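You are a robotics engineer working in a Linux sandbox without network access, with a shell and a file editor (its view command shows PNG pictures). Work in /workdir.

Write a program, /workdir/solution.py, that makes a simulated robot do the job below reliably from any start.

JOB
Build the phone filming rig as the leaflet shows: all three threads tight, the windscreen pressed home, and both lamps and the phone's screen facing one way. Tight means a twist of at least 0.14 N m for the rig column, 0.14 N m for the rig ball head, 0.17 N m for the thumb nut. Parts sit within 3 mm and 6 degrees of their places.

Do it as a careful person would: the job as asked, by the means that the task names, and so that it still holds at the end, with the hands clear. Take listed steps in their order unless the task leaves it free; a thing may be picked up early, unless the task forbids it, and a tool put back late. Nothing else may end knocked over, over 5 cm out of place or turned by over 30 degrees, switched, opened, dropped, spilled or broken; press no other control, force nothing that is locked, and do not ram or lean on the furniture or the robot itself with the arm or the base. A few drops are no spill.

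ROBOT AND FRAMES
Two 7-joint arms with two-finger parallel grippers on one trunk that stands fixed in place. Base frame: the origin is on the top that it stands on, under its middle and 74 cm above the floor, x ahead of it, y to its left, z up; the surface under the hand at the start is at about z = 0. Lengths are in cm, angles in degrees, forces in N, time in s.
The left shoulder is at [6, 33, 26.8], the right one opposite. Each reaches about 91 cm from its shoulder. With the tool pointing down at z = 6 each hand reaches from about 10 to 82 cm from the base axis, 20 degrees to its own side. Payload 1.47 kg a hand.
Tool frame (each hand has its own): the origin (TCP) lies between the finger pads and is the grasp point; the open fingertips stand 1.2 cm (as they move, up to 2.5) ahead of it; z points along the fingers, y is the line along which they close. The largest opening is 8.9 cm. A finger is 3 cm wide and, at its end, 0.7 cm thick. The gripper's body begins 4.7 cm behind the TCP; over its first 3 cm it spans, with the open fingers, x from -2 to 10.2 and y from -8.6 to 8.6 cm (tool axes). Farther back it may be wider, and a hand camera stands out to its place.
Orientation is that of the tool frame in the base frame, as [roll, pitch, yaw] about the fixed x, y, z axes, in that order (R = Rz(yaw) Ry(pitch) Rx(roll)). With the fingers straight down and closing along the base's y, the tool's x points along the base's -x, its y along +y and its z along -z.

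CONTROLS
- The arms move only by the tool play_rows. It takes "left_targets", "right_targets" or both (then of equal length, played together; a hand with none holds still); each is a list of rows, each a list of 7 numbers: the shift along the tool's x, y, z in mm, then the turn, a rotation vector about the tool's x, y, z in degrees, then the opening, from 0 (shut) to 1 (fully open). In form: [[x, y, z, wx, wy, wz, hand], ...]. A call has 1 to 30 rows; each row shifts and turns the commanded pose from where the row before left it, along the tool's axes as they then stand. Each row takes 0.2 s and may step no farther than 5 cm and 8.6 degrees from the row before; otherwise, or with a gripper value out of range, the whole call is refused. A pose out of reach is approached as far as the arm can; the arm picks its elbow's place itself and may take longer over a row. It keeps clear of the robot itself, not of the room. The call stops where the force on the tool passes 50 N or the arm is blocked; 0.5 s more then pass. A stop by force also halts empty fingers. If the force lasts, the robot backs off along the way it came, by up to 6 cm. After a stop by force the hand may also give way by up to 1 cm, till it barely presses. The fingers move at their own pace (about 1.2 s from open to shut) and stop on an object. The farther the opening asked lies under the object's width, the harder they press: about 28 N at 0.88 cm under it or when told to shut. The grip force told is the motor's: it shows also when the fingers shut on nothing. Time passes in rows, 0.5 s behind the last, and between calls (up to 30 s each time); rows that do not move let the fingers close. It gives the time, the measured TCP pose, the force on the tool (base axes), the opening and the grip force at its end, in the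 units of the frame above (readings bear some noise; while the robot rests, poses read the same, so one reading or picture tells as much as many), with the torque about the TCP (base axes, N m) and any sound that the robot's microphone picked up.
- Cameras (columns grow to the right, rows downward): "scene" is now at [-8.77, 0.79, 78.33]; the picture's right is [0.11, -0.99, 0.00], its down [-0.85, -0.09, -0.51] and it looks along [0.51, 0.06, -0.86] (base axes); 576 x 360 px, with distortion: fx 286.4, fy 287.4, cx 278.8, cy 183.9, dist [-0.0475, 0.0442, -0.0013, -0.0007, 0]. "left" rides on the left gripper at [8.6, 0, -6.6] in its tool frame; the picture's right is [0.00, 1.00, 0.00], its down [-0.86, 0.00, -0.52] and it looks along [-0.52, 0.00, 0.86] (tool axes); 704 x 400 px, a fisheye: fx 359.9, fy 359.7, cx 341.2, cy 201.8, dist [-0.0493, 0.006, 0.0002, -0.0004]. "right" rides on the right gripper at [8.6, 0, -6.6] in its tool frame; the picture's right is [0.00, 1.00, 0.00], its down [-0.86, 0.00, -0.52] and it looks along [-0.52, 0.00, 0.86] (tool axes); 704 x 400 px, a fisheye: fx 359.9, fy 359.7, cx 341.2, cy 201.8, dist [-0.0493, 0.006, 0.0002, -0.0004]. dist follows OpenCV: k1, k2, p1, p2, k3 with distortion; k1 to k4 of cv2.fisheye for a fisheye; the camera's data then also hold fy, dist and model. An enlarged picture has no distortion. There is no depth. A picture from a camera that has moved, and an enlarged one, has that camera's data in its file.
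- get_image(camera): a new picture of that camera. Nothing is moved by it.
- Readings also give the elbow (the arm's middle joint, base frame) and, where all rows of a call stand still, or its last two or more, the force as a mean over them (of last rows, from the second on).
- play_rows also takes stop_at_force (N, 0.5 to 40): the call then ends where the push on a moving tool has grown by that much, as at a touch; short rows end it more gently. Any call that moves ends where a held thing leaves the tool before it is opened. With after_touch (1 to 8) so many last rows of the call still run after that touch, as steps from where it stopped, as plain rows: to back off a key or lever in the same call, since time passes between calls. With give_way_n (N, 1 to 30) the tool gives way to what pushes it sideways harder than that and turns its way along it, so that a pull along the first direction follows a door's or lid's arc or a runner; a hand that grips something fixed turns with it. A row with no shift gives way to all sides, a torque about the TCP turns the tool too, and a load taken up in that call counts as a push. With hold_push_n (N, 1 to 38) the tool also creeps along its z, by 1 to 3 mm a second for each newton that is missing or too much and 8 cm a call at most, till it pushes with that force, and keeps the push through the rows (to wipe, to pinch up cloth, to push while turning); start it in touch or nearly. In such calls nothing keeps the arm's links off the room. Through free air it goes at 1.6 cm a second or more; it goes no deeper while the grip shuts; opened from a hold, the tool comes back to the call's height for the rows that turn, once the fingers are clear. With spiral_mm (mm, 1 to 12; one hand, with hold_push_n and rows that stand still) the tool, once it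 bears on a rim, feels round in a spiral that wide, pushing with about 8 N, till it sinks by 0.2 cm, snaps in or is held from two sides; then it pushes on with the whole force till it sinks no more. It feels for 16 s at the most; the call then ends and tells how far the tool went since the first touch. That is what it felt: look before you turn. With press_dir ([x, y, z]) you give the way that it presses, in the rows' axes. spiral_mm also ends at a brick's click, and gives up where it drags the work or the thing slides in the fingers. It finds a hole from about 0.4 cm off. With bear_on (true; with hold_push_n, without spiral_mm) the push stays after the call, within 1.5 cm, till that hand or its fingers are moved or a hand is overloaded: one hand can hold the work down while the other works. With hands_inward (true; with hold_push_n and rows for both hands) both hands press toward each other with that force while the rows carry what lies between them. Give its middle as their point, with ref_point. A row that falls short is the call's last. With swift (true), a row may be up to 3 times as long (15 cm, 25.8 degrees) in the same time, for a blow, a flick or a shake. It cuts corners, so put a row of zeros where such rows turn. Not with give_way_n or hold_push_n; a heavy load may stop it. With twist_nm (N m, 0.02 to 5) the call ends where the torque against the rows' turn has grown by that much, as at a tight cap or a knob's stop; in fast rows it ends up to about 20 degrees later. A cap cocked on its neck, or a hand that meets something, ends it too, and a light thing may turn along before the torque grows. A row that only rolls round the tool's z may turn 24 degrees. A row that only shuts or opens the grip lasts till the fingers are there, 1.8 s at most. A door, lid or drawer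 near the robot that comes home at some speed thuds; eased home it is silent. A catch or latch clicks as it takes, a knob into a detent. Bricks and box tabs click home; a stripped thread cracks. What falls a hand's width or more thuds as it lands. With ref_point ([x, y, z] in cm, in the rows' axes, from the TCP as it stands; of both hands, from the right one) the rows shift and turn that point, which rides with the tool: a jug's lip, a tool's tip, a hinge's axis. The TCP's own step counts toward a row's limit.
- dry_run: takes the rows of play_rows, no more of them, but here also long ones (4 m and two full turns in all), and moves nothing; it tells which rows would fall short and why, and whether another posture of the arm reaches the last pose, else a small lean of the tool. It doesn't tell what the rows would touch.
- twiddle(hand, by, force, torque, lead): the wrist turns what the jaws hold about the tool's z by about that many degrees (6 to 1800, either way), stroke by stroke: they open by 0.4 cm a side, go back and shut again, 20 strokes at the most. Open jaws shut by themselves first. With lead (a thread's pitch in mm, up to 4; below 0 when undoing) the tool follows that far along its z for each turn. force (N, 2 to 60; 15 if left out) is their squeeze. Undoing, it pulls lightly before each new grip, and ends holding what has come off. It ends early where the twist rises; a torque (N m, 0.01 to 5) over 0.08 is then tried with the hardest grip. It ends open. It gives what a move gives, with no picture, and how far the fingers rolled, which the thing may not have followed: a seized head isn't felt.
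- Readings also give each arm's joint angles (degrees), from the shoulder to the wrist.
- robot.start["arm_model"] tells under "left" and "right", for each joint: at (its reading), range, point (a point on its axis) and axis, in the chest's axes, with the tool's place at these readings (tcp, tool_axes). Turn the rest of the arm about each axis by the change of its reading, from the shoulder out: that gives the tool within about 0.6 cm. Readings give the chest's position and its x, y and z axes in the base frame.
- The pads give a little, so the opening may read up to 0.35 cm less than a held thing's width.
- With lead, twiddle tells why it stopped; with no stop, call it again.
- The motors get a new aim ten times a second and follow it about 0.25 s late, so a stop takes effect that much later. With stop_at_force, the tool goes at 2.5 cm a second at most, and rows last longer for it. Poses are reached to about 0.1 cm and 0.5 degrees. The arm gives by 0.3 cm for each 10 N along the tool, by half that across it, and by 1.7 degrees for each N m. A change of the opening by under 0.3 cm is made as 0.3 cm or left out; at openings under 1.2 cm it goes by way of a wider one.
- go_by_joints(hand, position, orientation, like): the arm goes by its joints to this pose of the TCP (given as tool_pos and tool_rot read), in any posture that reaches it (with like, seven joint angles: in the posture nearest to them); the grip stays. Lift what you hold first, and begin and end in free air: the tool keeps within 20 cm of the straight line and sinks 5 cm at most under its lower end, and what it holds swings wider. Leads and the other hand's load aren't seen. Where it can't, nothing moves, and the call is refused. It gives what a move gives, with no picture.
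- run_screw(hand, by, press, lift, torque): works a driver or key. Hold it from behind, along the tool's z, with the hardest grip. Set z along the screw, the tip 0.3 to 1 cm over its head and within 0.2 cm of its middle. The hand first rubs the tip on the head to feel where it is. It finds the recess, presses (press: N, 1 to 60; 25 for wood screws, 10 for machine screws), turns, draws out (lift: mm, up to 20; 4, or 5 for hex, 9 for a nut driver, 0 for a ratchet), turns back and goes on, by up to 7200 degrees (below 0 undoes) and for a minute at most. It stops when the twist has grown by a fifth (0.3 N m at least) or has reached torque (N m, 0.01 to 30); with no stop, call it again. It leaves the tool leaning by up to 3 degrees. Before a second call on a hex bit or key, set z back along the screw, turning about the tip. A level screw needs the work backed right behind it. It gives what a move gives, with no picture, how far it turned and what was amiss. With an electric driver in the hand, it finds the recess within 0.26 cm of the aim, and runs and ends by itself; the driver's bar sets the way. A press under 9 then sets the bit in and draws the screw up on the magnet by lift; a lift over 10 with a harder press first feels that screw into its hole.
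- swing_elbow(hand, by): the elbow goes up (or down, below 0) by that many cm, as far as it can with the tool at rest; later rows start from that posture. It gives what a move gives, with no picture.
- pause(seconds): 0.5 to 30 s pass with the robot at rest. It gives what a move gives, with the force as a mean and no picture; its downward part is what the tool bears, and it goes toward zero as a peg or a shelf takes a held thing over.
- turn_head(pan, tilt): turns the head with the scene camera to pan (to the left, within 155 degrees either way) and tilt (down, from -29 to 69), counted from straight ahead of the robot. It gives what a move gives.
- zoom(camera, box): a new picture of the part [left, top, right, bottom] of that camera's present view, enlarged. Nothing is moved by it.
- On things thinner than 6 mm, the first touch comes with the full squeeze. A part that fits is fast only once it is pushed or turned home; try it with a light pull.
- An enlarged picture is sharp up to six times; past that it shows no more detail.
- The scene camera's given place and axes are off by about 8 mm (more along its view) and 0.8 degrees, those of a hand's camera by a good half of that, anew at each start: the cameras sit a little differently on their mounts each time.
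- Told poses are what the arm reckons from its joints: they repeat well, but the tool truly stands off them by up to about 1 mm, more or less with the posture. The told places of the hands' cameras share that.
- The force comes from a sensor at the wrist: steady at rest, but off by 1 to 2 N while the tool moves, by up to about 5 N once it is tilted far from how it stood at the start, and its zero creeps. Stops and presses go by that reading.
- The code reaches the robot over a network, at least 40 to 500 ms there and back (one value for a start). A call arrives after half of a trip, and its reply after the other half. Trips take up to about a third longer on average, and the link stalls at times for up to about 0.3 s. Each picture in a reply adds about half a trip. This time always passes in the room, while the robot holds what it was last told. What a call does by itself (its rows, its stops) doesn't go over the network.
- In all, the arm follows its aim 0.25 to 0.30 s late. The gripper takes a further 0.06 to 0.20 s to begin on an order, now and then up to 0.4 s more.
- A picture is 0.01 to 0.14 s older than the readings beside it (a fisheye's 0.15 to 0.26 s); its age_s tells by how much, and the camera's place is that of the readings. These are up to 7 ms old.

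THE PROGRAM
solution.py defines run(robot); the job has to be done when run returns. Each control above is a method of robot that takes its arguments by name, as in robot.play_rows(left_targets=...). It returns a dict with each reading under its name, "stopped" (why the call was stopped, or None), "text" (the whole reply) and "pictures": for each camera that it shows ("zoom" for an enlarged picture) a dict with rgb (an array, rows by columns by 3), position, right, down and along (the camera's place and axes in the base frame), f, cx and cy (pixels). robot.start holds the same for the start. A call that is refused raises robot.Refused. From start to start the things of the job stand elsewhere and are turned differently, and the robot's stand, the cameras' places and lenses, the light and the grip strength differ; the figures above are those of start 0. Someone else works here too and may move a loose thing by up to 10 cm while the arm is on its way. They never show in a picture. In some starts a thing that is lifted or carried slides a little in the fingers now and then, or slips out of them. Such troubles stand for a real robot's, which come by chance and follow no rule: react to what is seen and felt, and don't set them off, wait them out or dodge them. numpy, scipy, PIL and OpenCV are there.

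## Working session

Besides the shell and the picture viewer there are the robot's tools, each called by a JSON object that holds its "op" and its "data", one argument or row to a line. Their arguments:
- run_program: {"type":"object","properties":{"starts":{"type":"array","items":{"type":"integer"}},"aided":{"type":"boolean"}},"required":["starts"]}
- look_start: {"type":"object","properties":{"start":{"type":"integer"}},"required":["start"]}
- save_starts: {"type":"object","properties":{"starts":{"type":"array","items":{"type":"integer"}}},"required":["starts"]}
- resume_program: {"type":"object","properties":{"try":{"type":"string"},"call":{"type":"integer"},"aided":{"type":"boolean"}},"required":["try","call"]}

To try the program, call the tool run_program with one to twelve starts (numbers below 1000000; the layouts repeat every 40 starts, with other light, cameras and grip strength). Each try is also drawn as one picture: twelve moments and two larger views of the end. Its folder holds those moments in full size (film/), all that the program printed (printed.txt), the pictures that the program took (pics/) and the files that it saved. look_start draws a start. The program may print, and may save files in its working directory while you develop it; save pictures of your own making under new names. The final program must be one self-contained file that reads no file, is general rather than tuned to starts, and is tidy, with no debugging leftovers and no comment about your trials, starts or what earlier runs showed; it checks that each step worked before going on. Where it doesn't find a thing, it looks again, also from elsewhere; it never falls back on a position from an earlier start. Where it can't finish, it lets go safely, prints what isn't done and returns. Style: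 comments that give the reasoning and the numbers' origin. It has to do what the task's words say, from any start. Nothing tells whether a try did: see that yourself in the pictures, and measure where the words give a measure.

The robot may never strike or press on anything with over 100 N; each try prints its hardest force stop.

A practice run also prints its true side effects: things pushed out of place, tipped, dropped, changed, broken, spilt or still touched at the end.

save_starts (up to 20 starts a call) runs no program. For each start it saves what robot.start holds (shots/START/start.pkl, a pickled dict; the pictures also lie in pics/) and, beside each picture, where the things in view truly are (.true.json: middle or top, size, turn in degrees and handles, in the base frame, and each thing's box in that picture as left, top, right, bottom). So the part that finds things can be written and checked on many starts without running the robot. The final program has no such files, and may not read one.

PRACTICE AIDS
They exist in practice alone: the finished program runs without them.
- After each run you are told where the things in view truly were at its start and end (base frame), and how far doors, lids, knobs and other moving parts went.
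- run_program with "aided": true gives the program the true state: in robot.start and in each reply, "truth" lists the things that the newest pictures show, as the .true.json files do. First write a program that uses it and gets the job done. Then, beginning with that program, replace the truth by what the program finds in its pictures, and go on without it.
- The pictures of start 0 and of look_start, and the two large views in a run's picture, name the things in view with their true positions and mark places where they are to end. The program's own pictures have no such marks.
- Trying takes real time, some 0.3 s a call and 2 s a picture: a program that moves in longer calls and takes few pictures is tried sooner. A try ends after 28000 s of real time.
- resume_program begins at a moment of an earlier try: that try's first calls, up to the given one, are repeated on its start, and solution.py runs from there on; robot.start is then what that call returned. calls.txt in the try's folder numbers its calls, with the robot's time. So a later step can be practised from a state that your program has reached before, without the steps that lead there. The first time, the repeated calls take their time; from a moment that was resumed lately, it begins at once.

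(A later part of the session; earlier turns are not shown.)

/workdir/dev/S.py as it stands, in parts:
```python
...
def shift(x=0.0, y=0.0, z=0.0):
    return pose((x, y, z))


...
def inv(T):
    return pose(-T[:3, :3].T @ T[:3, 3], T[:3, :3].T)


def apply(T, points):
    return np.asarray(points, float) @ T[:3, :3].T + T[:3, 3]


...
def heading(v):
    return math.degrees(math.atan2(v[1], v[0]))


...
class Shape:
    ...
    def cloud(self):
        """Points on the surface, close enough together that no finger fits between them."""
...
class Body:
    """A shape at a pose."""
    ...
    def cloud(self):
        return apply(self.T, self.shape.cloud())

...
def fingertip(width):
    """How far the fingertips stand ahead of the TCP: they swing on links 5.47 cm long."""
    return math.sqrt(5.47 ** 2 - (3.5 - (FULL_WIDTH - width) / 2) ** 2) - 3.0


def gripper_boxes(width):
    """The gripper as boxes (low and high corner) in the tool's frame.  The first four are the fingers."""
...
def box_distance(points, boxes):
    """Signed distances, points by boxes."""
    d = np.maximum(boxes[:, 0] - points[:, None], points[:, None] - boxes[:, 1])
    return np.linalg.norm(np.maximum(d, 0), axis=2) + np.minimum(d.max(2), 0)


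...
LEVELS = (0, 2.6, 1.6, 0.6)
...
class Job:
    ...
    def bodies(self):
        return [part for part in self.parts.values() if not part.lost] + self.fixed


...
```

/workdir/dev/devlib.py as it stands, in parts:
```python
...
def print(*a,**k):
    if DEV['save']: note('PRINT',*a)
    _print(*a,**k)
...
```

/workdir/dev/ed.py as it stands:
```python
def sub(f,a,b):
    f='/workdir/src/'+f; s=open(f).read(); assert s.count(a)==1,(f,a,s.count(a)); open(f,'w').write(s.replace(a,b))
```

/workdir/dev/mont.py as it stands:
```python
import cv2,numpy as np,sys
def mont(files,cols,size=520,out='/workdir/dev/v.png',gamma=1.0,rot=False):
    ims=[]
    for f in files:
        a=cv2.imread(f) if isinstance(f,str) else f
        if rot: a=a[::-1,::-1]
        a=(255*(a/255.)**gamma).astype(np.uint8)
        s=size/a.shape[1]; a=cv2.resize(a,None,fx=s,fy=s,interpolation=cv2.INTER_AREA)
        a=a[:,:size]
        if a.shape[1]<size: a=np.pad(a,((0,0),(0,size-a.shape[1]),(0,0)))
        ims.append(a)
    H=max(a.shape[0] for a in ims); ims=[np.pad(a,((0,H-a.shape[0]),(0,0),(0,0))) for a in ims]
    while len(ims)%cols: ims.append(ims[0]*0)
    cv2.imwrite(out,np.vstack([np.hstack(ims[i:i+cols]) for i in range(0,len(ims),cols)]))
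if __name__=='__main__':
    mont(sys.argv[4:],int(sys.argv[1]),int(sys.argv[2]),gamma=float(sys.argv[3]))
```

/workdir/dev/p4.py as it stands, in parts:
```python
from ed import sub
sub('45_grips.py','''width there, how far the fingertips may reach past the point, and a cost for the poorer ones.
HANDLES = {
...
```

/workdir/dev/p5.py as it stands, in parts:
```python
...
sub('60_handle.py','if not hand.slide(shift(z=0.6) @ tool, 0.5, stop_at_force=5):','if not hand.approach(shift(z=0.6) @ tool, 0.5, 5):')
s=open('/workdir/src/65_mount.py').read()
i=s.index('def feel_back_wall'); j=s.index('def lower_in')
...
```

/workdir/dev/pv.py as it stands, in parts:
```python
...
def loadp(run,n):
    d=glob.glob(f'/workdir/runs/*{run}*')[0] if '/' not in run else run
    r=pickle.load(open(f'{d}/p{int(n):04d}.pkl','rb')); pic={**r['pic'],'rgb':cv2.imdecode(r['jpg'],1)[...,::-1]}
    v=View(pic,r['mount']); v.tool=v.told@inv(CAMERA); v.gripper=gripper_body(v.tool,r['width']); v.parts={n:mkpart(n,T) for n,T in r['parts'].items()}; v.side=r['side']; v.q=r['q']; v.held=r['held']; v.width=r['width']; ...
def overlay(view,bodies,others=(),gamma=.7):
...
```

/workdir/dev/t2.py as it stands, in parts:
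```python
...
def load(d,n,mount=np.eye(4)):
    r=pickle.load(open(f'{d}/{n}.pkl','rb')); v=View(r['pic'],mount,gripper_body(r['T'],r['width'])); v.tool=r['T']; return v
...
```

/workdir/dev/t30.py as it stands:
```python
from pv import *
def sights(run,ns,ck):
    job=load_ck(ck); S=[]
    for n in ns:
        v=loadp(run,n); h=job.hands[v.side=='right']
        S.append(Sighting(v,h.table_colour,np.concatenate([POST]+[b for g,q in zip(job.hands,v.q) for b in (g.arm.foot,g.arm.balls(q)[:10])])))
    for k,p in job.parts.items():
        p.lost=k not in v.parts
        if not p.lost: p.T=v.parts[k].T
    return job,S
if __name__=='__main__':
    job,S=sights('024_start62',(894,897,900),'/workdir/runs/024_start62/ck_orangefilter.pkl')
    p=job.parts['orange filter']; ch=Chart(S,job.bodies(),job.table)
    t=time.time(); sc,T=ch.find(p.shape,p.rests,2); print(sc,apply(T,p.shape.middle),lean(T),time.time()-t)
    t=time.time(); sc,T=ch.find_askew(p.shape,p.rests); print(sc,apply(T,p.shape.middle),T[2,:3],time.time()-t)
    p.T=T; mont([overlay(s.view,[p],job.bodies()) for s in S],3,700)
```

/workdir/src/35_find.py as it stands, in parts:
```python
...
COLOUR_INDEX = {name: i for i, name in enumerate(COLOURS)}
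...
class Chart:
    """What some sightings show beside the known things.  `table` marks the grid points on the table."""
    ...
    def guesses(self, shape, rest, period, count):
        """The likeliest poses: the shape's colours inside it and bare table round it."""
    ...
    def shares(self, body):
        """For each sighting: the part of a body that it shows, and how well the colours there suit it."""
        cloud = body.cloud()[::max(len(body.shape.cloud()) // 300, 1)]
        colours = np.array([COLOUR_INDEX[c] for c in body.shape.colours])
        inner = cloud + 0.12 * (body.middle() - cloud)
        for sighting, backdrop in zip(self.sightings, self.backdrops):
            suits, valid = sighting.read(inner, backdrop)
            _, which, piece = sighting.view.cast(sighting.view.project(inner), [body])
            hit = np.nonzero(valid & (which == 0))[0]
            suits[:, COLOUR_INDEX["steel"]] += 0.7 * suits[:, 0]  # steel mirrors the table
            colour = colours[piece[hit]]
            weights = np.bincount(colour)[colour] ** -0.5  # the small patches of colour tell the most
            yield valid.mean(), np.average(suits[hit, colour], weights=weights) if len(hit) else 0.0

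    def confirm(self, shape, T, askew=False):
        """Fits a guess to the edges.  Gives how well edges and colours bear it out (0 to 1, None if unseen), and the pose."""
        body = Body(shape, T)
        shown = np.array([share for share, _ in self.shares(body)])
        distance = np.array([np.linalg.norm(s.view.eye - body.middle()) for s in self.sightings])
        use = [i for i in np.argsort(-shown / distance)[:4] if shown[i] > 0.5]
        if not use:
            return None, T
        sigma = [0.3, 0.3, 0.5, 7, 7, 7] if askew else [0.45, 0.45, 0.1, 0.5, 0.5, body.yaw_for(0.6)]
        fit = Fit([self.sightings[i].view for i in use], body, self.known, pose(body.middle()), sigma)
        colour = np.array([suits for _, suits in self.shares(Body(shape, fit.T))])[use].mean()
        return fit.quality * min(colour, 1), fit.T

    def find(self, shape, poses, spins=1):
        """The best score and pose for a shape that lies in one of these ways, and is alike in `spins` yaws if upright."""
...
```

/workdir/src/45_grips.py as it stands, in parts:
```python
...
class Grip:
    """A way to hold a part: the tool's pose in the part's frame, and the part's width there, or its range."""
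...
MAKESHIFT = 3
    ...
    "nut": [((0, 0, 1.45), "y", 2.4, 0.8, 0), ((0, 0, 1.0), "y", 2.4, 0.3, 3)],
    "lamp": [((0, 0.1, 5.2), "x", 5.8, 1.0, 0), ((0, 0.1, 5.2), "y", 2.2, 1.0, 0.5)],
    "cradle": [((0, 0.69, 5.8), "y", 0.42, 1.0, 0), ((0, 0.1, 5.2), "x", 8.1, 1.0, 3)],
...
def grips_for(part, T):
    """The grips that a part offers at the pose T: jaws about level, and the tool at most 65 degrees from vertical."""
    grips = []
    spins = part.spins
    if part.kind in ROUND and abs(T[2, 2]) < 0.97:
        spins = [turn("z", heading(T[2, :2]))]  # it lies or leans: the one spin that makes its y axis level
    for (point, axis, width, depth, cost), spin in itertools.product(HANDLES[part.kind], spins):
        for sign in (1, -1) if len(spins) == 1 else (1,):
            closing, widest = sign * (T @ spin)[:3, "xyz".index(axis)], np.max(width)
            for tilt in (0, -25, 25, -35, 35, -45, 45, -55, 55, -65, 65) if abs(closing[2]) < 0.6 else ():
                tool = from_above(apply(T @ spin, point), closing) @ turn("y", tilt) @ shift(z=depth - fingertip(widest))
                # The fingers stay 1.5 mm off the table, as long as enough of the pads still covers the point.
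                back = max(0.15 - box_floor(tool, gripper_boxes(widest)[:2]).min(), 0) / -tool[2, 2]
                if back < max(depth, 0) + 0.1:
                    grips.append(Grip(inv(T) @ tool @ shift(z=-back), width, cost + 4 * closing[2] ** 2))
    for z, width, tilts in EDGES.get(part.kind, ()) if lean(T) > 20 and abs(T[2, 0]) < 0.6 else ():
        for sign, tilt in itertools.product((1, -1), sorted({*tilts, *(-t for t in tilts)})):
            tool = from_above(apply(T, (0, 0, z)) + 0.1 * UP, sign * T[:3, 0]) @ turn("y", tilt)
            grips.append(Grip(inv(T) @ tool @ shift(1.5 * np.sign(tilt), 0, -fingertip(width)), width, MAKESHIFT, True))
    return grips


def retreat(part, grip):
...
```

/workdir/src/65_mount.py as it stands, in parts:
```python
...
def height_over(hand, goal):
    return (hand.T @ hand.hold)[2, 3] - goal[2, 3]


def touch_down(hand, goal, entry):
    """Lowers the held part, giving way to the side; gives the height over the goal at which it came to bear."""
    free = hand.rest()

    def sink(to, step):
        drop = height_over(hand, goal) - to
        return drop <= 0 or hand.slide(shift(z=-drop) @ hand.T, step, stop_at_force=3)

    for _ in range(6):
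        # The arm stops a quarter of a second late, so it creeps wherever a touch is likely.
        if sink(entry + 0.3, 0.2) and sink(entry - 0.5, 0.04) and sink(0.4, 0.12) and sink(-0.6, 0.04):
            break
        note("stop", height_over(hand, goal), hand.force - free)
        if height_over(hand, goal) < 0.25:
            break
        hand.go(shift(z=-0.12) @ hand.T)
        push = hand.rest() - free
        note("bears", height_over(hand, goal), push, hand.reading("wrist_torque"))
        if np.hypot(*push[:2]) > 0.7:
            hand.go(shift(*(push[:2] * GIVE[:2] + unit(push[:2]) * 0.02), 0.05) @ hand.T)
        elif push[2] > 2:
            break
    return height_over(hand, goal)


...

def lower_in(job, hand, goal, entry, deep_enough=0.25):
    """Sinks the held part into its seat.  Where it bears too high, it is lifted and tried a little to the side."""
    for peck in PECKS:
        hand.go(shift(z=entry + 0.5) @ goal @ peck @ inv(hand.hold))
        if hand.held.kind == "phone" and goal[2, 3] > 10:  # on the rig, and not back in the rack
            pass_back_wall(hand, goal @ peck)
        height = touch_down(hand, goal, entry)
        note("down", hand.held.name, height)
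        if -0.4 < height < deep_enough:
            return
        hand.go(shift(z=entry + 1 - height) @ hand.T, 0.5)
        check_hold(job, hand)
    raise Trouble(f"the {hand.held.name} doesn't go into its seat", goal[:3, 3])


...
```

```bash
cd /workdir; cat /tmp/fk_a.txt /tmp/fk_b.txt | awk '{print $1,$2}' | tr '\n' ' '; echo; grep -h "{" /tmp/fk_?.txt | cut -c1-400; L=runs/027_start216/log.txt; grep -n "slipped" $L; awk '/ball head slipped/{for(i=NR-7;i<NR;i++)print a[i]; print} /bar slipped/{for(i=NR-8;i<NR;i++)print a[i]; print} {a[NR]=$0}' $L | cut -c1-220; echo; awk '/checkpoint white filter/{f=1} f' $L | cut -c1-200 | head -70
```

```text
0 OK 2 OK 4 OK 6 OK 8 OK 10 OK 12 OK 14 OK 16 OK 18 OK 20 OK 22 OK 24 OK 26 OK 28 OK 30 OK 32 OK 34 OK 36 OK 38 OK 21 OK 23 OK 25 OK 27 OK 29 OK 31 OK 33 OK 35 OK 37 OK 39 OK 
102:[317 607] PRINT Fitting the ball head: the ball head slipped.
204:[541 1055] PRINT Fitting the bar: the bar slipped.
[298 574] measure ball head 1 q0.97 n236 [ 0.07 -0. 0.11 0.05 0.08 -0.85] 0.97
[298 574] FIT ball head left 0.08 3.95 [[ 1. 4. -0. 143. -0. 34. -0.] [ 41. -3. 0. 135. -0. 48. 10.]]
[305 588] measure ball head 1 q0.98 n240 [ 0.03 0.05 0.03 -0.17 -0.09 -0.68] 0.98
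[308 593] measure ball head 2 q0.98 n510 [-0. -0.01 -0. 0.05 0.05 -0.65] 0.99
[312 599] width 3.96 28.00 [-0.1 -0.3 0.6]
[314 600] hold ball head q0.94 n212 [-0.04 0.01 0.01 0.32 0.44 0.02] None 3.96
[316 605] stopped: stopped (left hand): the held thing left the tool; the commanded pose is now the measured one
[317 607] PRINT Fitting the ball head: the ball head slipped.
[525 1026] review orange filter None
[525 1026] search bar 0.85 [25.79 37.15 0.12] 0.26
[525 1026] SHIFT bar left 3.40 [36. 35.]
[529 1037] measure bar 1 q0.94 n228 [ 0.07 0.05 -0.07 -0.19 -0.16 0.1 ] 0.94
[533 1044] measure bar 2 q0.92 n505 [-0.1 -0.06 -0.1 0.31 0.08 -0.19] 0.93
[537 1049] width 2.80 28.30 [ 0.8 -0.4 0.7]
[539 1050] hold bar q0.91 n166 [-0.08 0.01 0.02 0.1 0.05 -0.19] None 2.80
[540 1053] stopped: stopped in row 8 (left hand): the held thing left the tool; the commanded pose is now the measured one
[541 1055] PRINT Fitting the bar: the bar slipped.

[1168 2238] checkpoint white filter
[1168 2238] FIT white filter left 2.03 0.30 [[ 63. 55. -0. 56. -0. 68. -27.] [ 22. -23. 0. 137. 0. 67. -78.]]
[1172 2244] measure white filter 1 q0.90 n124 [ 0.04 0.04 0.08 0.17 -0.03 0.13] 0.90
[1175 2249] measure white filter 2 q0.92 n231 [-0.05 -0.01 -0.1 0.01 -0.02 0.04] 0.94
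[1179 2254] width 0.32 24.80 [ 0. -0.1 -0.6]
[1181 2256] hold white filter q1.00 n31 [-0.05 0.02 -0.07 0.14 -0.01 -0.03] None 0.28
[1190 2271] measure lamp 1 2 q0.86 n516 [ 0.01 -0.02 0.09 0.09 -0.01 -0.21] 0.94
[1194 2275] hold white filter q0.85 n79 [ 0.12 -0.02 0.05 0.47 0.76 -0.07] -0.02 0.28
[1199 2282] stop 5.00 [0.2 0. 0.9]
[1201 2284] bears 4.88 [0.3 0.4 2.6] [0.1, 0.05, 0.03]
[1201 2284] down white filter 4.88
[1204 2286] hold white filter q0.83 n79 [ 0.01 0. 0.02 -0.03 -0.1 0.09] -0.02 0.28
[1209 2294] stop 4.98 [0. 0.2 1.1]
[1211 2296] bears 4.86 [-0.1 0. 0.3] [-0.02, 0.02, 0.02]
[1214 2306] stop 1.89 [-0.7 -1.6 -0.5]
[1216 2308] bears 1.77 [-0.7 -1.1 0.7] [-0.11, -0.05, 0.01]
[1220 2316] stop 0.38 [ 0.4 -1.8 1. ]
[1222 2319] bears 0.26 [ 0.1 -0.6 3.4] [-0.12, 0.0, 0.02]
[1222 2319] down white filter 0.26
[1225 2323] hold white filter q0.87 n74 [-0.19 -0.36 -0.09 0.28 -0.69 0.08] -0.02 0.32
[1233 2342] stop 0.41 [1. 0.7 0.8]
[1235 2345] bears 0.29 [0.5 1. 2.4] [0.02, -0.09, 0.04]
[1238 2349] stop 0.41 [1.1 0.6 0.8]
[1240 2351] bears 0.29 [0.6 0.8 2.4] [-0.01, -0.05, 0.04]
[1243 2355] stop 0.42 [0.3 0.1 1.1]
[1245 2358] bears 0.30 [1.1 0.9 2.9] [-0.02, -0.05, 0.04]
[1248 2362] stop 0.40 [ 0. -0.1 1.3]
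[1250 2364] bears 0.28 [0.2 0.1 2.9] [-0.02, 0.0, 0.02]
[1250 2364] down white filter 0.28
[1253 2368] hold white filter q0.50 n71 [ 0.04 -0.15 0.04 -0.7 0. -0.01] -0.02 0.32
[1258 2375] stop 5.05 [0.2 0.4 0.8]
[1260 2377] bears 4.93 [-0.1 0.4 2.5] [-0.1, 0.01, 0.02]
[1260 2377] down white filter 4.93
[1263 2380] hold white filter q0.90 n89 [-0.23 0.05 -1.03 -0.47 16.36 0.36] -0.02 0.28
[1267 2386] stop 5.34 [ 0.2 -0.2 -1.5]
[1269 2388] bears 5.22 [0.1 0.2 0. ] [0.04, 0.02, 0.03]
[1271 2390] stop 5.33 [-0.1 -0.3 -1.5]
[1273 2393] bears 5.21 [ 0.2 -0.4 -0.3] [0.01, 0.0, 0.02]
[1275 2395] stop 5.35 [ 0. 0. -1.8]
[1277 2397] bears 5.23 [0.4 0.4 0.6] [0.05, 0.0, 0.03]
[1280 2402] stop 5.33 [-0.1 1.1 0.2]
[1282 2404] bears 5.21 [-0.2 0.7 1.1] [0.08, -0.02, 0.03]
[1285 2407] stop 5.36 [-0.2 -0.1 -1.2]
[1287 2410] bears 5.24 [-0.1 0. -0.2] [0.04, 0.0, 0.02]
[1289 2412] stop 5.36 [ 0. -0.3 -1.2]
[1291 2414] bears 5.24 [-0.1 -0.1 -0.1] [0.02, -0.01, 0.02]
[1291 2414] down white filter 5.24
[1294 2417] hold white filter q0.83 n67 [-0.25 0.03 -0.03 -0.08 -1.08 0.08] -0.02 0.28
[1298 2422] stop 5.43 [ 0.3 -2.1 -6.3]
[1300 2424] bears 5.31 [ 0.1 -1. -4.4] [0.07, -0.03, 0.01]
[1303 2428] stop 5.44 [ 0.3 -1.5 -5.7]
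[1305 2430] bears 5.32 [ 0.2 -1.2 -4.6] [0.08, 0.02, 0.02]
[1308 2434] stop 5.40 [ 0.2 -1.9 -6.2]
[1310 2436] bears 5.28 [ 0.2 -1.6 -4.4] [0.07, 0.02, 0.03]
[1313 2439] stop 5.38 [ 0.2 -1.4 -5.6]
[1315 2442] bears 5.26 [-0.1 -1.1 -3.2] [0.15, -0.01, 0.02]
[1318 2445] stop 5.37 [ 0. -1.8 -6.9]
[1320 2448] bears 5.25 [ 0.2 -1.6 -7. ] [0.02, 0.02, 0.03]
[1325 2461] stop 1.86 [-0.3 -1.3 -6.3]
[1327 2463] bears 1.74 [-0.4 -1. -4.4] [0.03, -0.04, 0.0]
[1328 2464] down white filter 1.79
[1331 2468] hold white filter q0.87 n73 [ 0.24 -0.07 -0.08 0.36 0.67 -0.28] -0.02 0.28
[1337 2483] stop 1.87 [-0.2 0.5 0.6]
[1339 2485] bears 1.75 [-0.5 1. 2.7] [-0.05, 0.01, 0.02]
[1342 2489] stop 1.87 [-0.2 0.4 0.9]
[1344 2491] bears 1.75 [-0.3 0.8 2.6] [-0.03, 0.03, 0.02]
[1347 2495] stop 1.86 [ 0.3 -0.2 1. ]
[1349 2497] bears 1.74 [0.1 0.3 2.6] [-0.01, 0.07, 0.03]
[1349 2497] down white filter 1.74
[1352 2500] hold white filter q0.85 n70 [-0.01 0.07 -0.01 -0.47 -0.22 0.41] -0.02 0.28
```

```bash
cd /workdir; L=runs/027_start209/log.txt; awk '/bar slipped/{for(i=NR-7;i<NR;i++)print a[i]; print; c=14; next} c>0{c--; if($0!~/review/)print} {a[NR]=$0}' $L | cut -c1-200; grep -h "] down\|pushed" runs/02[0-7]*/log.txt | awk '{k=$4; v[k]=v[k]" "$NF} END{for(k in v)print k":"v[k]}' | cut -c1-250 | grep -v "^[0-9-]"
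```

```text
[419 756] SHIFT bar right 7.82 [23. 8.5]
[424 772] measure bar 1 q1.00 n326 [-0.03 -0.03 0.03 0.08 -0.07 0.06] 1.00
[434 790] measure bar 2 q0.98 n593 [-0.02 0.02 -0.05 0.06 0.05 -0.07] 0.96
[438 796] width 2.81 28.00 [1.7 0.2 0.6]
[440 797] hold bar q0.89 n142 [-0.04 -0.02 -0.07 0.28 0.42 0.11] None 2.81
[443 806] stopped: stopped (right hand): the held thing left the tool; the commanded pose is now the measured one
[443 806] heard: thud
[444 808] PRINT Fitting the bar: the bar slipped.
[456 825] search bar 0.86 [36.1 28.31 -0.13] 0.18
[456 825] FIT bar right 1.27 2.80 [[ 64. 57. -0. 64. -0. 59. 0.] [ 42. -4. -0. 132. -0. 52. -46.]]
[462 838] measure bar 1 q0.94 n253 [-0. -0.11 0.18 0.13 0.27 -0.21] 0.94
[465 844] measure bar 2 q0.95 n423 [-0.01 0.01 0.02 -0.03 0.02 -0.02] 0.99
orange: -0.01 0.00 -0.06 0.10
cradle: 0.05 -0.00 -0.08 -0.01 -0.02 -0.04 -0.02
phone: 0.05 0.04 0.04 -0.12 0.14
white: -0.00 -0.12 -0.04 0.22 0.23 4.88 0.26 0.28 4.93 5.24 1.79 1.74 2.05 2.14
microphone: -0.06 -0.04 0.02 -0.03 0.57 0.08 -0.08 -0.05
lamp: -0.08 -0.07 0.02 -0.07 -0.02 -0.05 -0.07 -0.04 -0.02 -0.01 -0.04 0.51 0.03 -0.03 -0.06 0.05 -0.01
windscreen: 0.12 0.18 0.19 0.09 0.18 0.13
bar: -0.08 0.14 -0.05 -0.03 -0.16 0.06 -0.01 -0.01 0.00 0.04
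```

```bash
cd /workdir; for s in 205 202; do L=runs/027_start$s/log.txt; awk '/DEVDROP lamp/{f=1} f' $L | grep -v "review [a-km-z]" | cut -c1-170 | head -22; echo; done; awk '/DEVDROP bar/{f=1} f' runs/027_start212/log.txt | grep -v "review [a-km-z]" | cut -c1-170 | head; awk '/DEVDROP white/{f=1} f' runs/027_start215/log.txt | grep -v "review [a-km-z]" | cut -c1-170 | head -5
```

```text
[309 580] DEVDROP lamp 1 [-0.55 0.07 0.83] 1.96 2
[310 581] PRINT Fitting the bar: the lamp 1 was dropped on purpose.
[323 597] review lamp 2 0.98
[323 597] search lamp 1 0.65 [40.01 4.03 3.23] 89.97
[323 597] askew 0.01 [[ 0.69 0.66 -0.29 50.27] [ 0.12 0.28 0.95 -9.11] [ 0.71 -0.7 0.12 3.25] [ 0. 0. 0. 1. ]]
[323 597] SHIFT cradle left 3.71 [20. -2.]
[330 639] measure cradle 1 q1.00 n226 [-0.06 -0.04 0.07 0.05 0.01 0.51] 1.00
[333 644] measure cradle 2 q1.00 n392 [ 0. 0. 0.01 -0. 0.08 0.01] 1.00
[337 649] width 0.40 25.50 [-0.5 0.2 0.4]
[339 650] hold cradle q0.99 n77 [-0.07 0. 0.03 -0.02 0.04 0.13] None 0.40
[343 655] hold cradle q1.00 n82 [-0.03 -0. 0.01 0.04 -0. 0.06] 0.06 0.40
[347 662] put down [ 0.08 -0.02 0.17] [-0.9 0. 0.1]
[351 666] measure cradle 1 q1.00 n185 [ 0.01 0.01 0.08 0.03 0.07 -0.35] 1.00
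[351 666] SHIFT lamp 1 left 3.38 [ 25.5 -17. ]
[356 673] measure lamp 1 1 q0.51 n78 [-0.72 0.3 0.02 -0.31 0.15 0.58] 0.51
[356 673] PRINT Fitting the bar: the lamp 1 isn't where it was.
[368 688] review lamp 1 0.88
[368 688] review lamp 2 0.97
[368 688] SHIFT lamp 1 right 4.54 [37.5 35. ]
[375 706] measure lamp 1 1 q0.47 n71 [-0.73 0.11 0.08 0.11 0.15 3. ] 0.47
[375 706] PRINT Fitting the bar: the lamp 1 isn't where it was.
[388 723] review lamp 1 0.77

[720 1412] DEVDROP lamp 1 [-0.26 0.39 0.88] 2.05 1
[721 1413] PRINT Fitting the lamp 1: the lamp 1 was dropped on purpose.
[731 1424] review lamp 2 0.99
[731 1424] search lamp 1 0.98 [ 46.95 -14.04 2.91] 90.01
[731 1424] SHIFT lamp 1 right 3.61 [ 43.5 -22.5]
[736 1442] measure lamp 1 1 q0.89 n332 [-0.01 -0.04 0.04 0.06 0.04 0.2 ] 0.89
[741 1452] measure lamp 1 2 q0.88 n563 [ 0.04 0.01 -0.06 0.08 -0.05 0.06] 0.87
[741 1452] way round 0.81 [np.float64(0.3967412377371627)]
[745 1458] width 2.73 27.90 [ 1. -0.4 0.1]
[746 1459] PRINT Fitting the lamp 1: the fingers missed the lamp 1.
[759 1476] review lamp 1 0.96
[759 1476] review lamp 2 1.00
[759 1476] SHIFT lamp 1 right 5.28 [ 43.5 -19. ]
[763 1493] measure lamp 1 1 q0.97 n231 [ 0.16 -0.06 0.09 -0.17 -0.11 0.78] 0.97
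[767 1499] measure lamp 1 2 q0.99 n444 [-0.01 -0.04 0.03 0.2 -0.01 0.08] 1.00
[771 1504] width 2.73 28.00 [ 0.7 -0.3 0.2]
[772 1506] PRINT Fitting the lamp 1: the fingers missed the lamp 1.
[785 1524] review lamp 1 0.96
[785 1524] review lamp 2 1.00
[785 1524] search white filter 0.29 [ 25.08 -68.09 -0.02] 0.03
[785 1524] askew 0.23 [[ -0.1 0.37 0.92 64.05] [ -0.72 -0.66 0.19 -70.19] [ 0.69 -0.65 0.33 1.35] [ 0. 0. 0. 1. ]]
[815 1568] review lamp 1 0.95

[592 1043] DEVDROP bar [ 0.12 -0.37 0.92] 2.58 2
[593 1044] PRINT Fitting the bar: the bar was dropped on purpose.
[607 1068] review lamp 1 0.92
[607 1068] review lamp 2 None
[607 1068] search bar 0.85 [29.83 38.56 -0.11] 0.03
[607 1068] askew 0.95 [[-0.01 -0.97 0.23 29.77] [-1. 0.01 -0.01 38.54] [ 0. -0.23 -0.97 1.21] [ 0. 0. 0. 1. ]]
[607 1068] PRINT Fitting the bar: no hand can bring the bar to its place.
[621 1102] review lamp 1 0.88
[621 1102] review lamp 2 None
[622 1104] PRINT Not done: bar, nut, lamp 1, cradle, microphone, lamp 2, windscreen, white filter, phone, orange filter.
[986 2066] DEVDROP white filter [0.03 0.8 0.61] 2.02 3
[987 2068] PRINT Fitting the white filter: the white filter was dropped on purpose.
[997 2082] search white filter 1.00 [ 34.67 -35.71 0.14] 90.01
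[997 2082] PRINT Fitting the white filter: no hand can bring the white filter to its place.
[1008 2102] PRINT Fitting the white filter: no hand can bring the white filter to its place.
```

```bash
cd /workdir; export OMP_NUM_THREADS=1 OPENBLAS_NUM_THREADS=1; ls runs/027_start205 | grep "p03" | tr '\n' ' '; grep -h "review" runs/027*/log.txt | awk '{n=$NF; $1=$2=$3=""; $NF=""; if(n!="None" && n<0.45) c[$0]=c[$0]" "substr(n,1,4)} END{for(k in c)print k":"c[k]}'; python3 - <<'E'
import sys; sys.path.insert(0,'dev')
from pv import *
ims=[]
for run,n in (('027_start205',316),('027_start205',320),('027_start205',323),('027_start205',356),('027_start205',375),('027_start216',539),('027_start209',440),('027_start215',997)):
    try: v=loadp(run,n)
    except Exception as e: print(n,'no'); continue
    im=overlay(v,list(v.parts.values())); cv2.putText(im,run[-3:]+' %d'%n,(10,40),0,1.3,(255,0,0),3); ims.append(im)
mont(ims,4,450)
E
```

```text
p0301.pkl p0307.pkl p0317.pkl p0320.pkl p0323.pkl p0330.pkl p0333.pkl p0339.pkl p0343.pkl p0351.pkl p0356.pkl p0362.pkl p0365.pkl p0368.pkl p0375.pkl p0382.pkl p0385.pkl p0388.pkl p0392.pkl p0397.pkl    nut : 0.00
   white filter : 0.26 0.24 0.40 0.26
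   lamp 1 : 0.00
316 no
```

View /workdir/dev/v.png

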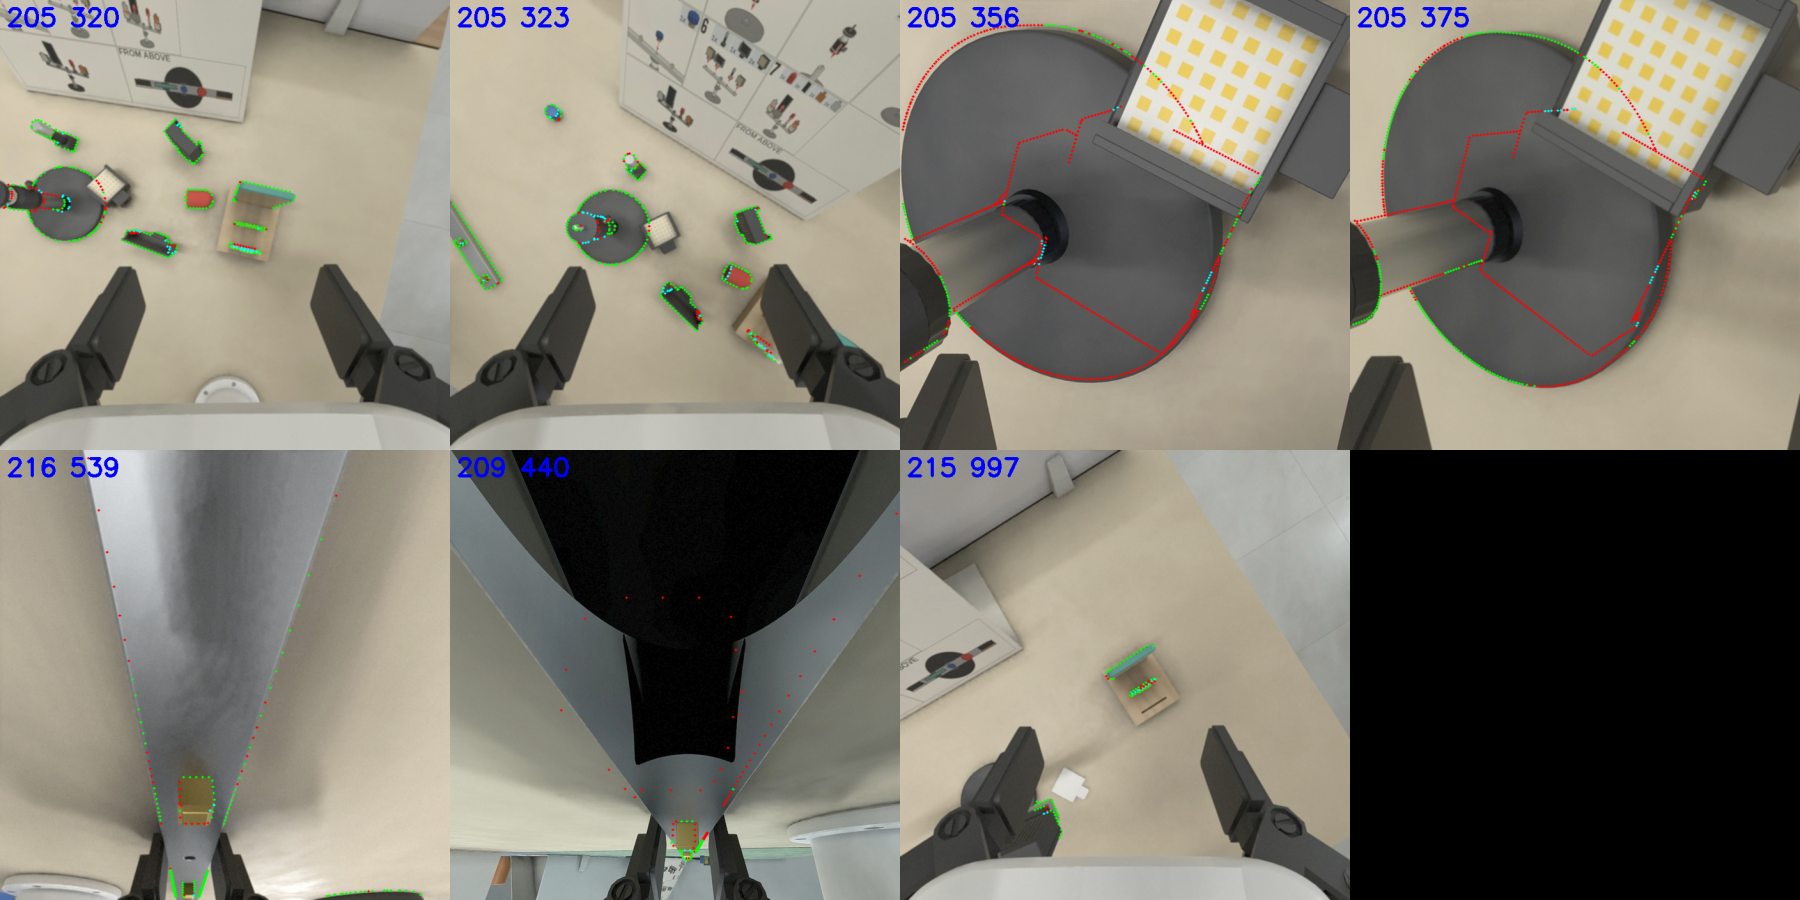

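```bash
cd /workdir
cd dev; cat > p1.py <<'E'
from ed import sub
sub('45_grips.py','''((0, 0.1, 5.2), "y", 2.2, 1.0, 0.5)]''','''((0, -0.1, 5.2), "y", (2.2, 2.8), 1.0, 0.5)]''')
sub('45_grips.py','''            grips.append(Grip(inv(T) @ tool @ shift(1.5 * np.sign(tilt), 0, -fingertip(width)), width, MAKESHIFT, True))
    return grips
''','''            grips.append(Grip(inv(T) @ tool @ shift(1.5 * np.sign(tilt), 0, -fingertip(width)), width, MAKESHIFT, True))
    # A long part may be in the way of the gripper's body or camera.
    return [g for g in grips if box_distance(apply(inv(g.T), part.shape.cloud()[::4]), gripper_boxes(g.width)[8:]).min() > 0.8]
''')
sub('65_mount.py','''def lower_in(job, hand, goal, entry, deep_enough=0.25):
    """Sinks the held part into its seat.  Where it bears too high, it is lifted and tried a little to the side."""
''','''def lower_in(job, hand, goal, entry, deep_enough=None):
    """Sinks the held part into its seat.  Where it bears too high, it is lifted and tried a little to the side.

    Heights are known to about 0.3 cm, and a part that is most of the way down a long slot slides home by itself.
    """
    deep_enough = deep_enough or max(0.4, entry / 5)
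''')
sub('65_mount.py','''        if height_over(hand, goal) < 0.25:
            break''','''        if height_over(hand, goal) < 0.45:
            break''')
sub('65_mount.py','''        if -0.4 < height < deep_enough:''','''        if -0.45 < height < deep_enough:''')
sub('35_find.py','''            suits[:, COLOUR_INDEX["steel"]] += 0.7 * suits[:, 0]  # steel mirrors the table
''','''            suits[:, COLOUR_INDEX["steel"]] += 0.7 * suits[:, 0]  # steel mirrors the table
            suits[:, COLOUR_INDEX["black"]] *= 1 - 0.6 * suits[:, 0]  # black in front of black proves little
''')
sub('35_find.py','''        colour = np.array([suits for _, suits in self.shares(Body(shape, fit.T))])[use].mean()
        return fit.quality * min(colour, 1), fit.T
''','''        colour = np.array([suits for _, suits in self.shares(Body(shape, fit.T))])[use].mean()
        sunk = apply(fit.T, shape.all_corners)[:, 2].min() < -0.6
        return 0.0 if sunk else fit.quality * min(colour, 1), fit.T
''')
E
python3 p1.py; cd ..; python3 -c "
import pickle; T=pickle.load(open('dev/allT.pkl','rb')); print(T[0][1])"; cat > dev/t33.py <<'E'
from t30 import *
job,S=sights('027_start205',(317,320,323),'/workdir/runs/027_start205/ck_bar.pkl')
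p=job.parts['lamp 1']; ch=Chart(S,job.bodies(),job.table)
poses=[shift(z=z)@T for z in LEVELS for T in p.rests]
G=sorted(((s,T) for r in poses for s,T in ch.guesses(p.shape,r,360,2)),key=lambda g:-g[0])
for s,T in G[:8]:
    t=time.time(); c=ch.confirm(p.shape,T); a=ch.confirm(p.shape,T,True); print(round(s,2),apply(T,p.shape.middle).round(1),T[2,:3].round(2),round(heading(T[:3,2])),c[0],a[0],apply(a[1],p.shape.middle).round(1),a[1][2,:3].round(2),round(time.time()-t,1))
E
python3 dev/t33.py | cut -c1-200
```

```text
{'name': 'video lamp', 'centre': [40.8, -16.7, 3.4], 'size': [5.8, 2.9, 6.7], 'yaw': -48.0, 'tilt': 0, 'foot_top_z': [0.0, 6.7], 'box': [343, 161, 367, 186]}
0.9 [39.5 -2.5  2.1] [0. 1. 0.] -102 0.12189640343746197 0.129266328940871 [39.7 -2.5  2.1] [-0.01  1.   -0.  ] 0.1
0.88 [42.5 -3.   2. ] [ 0.   -1.   -0.02] 61 0.5790021862808189 0.6641287478306525 [42.1 -2.9  2.2] [-0.19 -0.98  0.1 ] 0.1
0.88 [42.5 -3.   2. ] [ 0.   -1.   -0.02] -5 0.29843756656911347 0.3202845528607264 [42.  -2.6  1.7] [ 0.16 -0.99 -0.01] 0.1
0.88 [41.5 -2.5  1.4] [ 0.   -1.   -0.02] -32 0.3702460221605614 0.35959575077635464 [41.6 -1.8  1.9] [-0.01 -1.   -0.  ] 0.1
0.87 [42.  -3.   1.4] [ 0.   -1.   -0.02] 8 0.2496100467890162 0.21309915428630477 [42.  -3.   1.4] [-0.05 -1.   -0.  ] 0.1
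0.84 [41.5 -3.   3. ] [ 0.   -1.   -0.02] 34 0.43952572038550947 0.47651517798971615 [42.  -2.8  2.4] [ 0.04 -1.   -0.04] 0.1
0.83 [42.  -5.   1.5] [0. 1. 0.] -90 0.063161304307049 0.06358086677915757 [41.8 -5.1  1.8] [ 0.02  1.   -0.03] 0.1
0.82 [39.5 -3.5  2. ] [0. 1. 0.] 97 0.131653309658552 0.09878050753230806 [40.  -3.2  2.3] [ 0.02  1.   -0.03] 0.1
```

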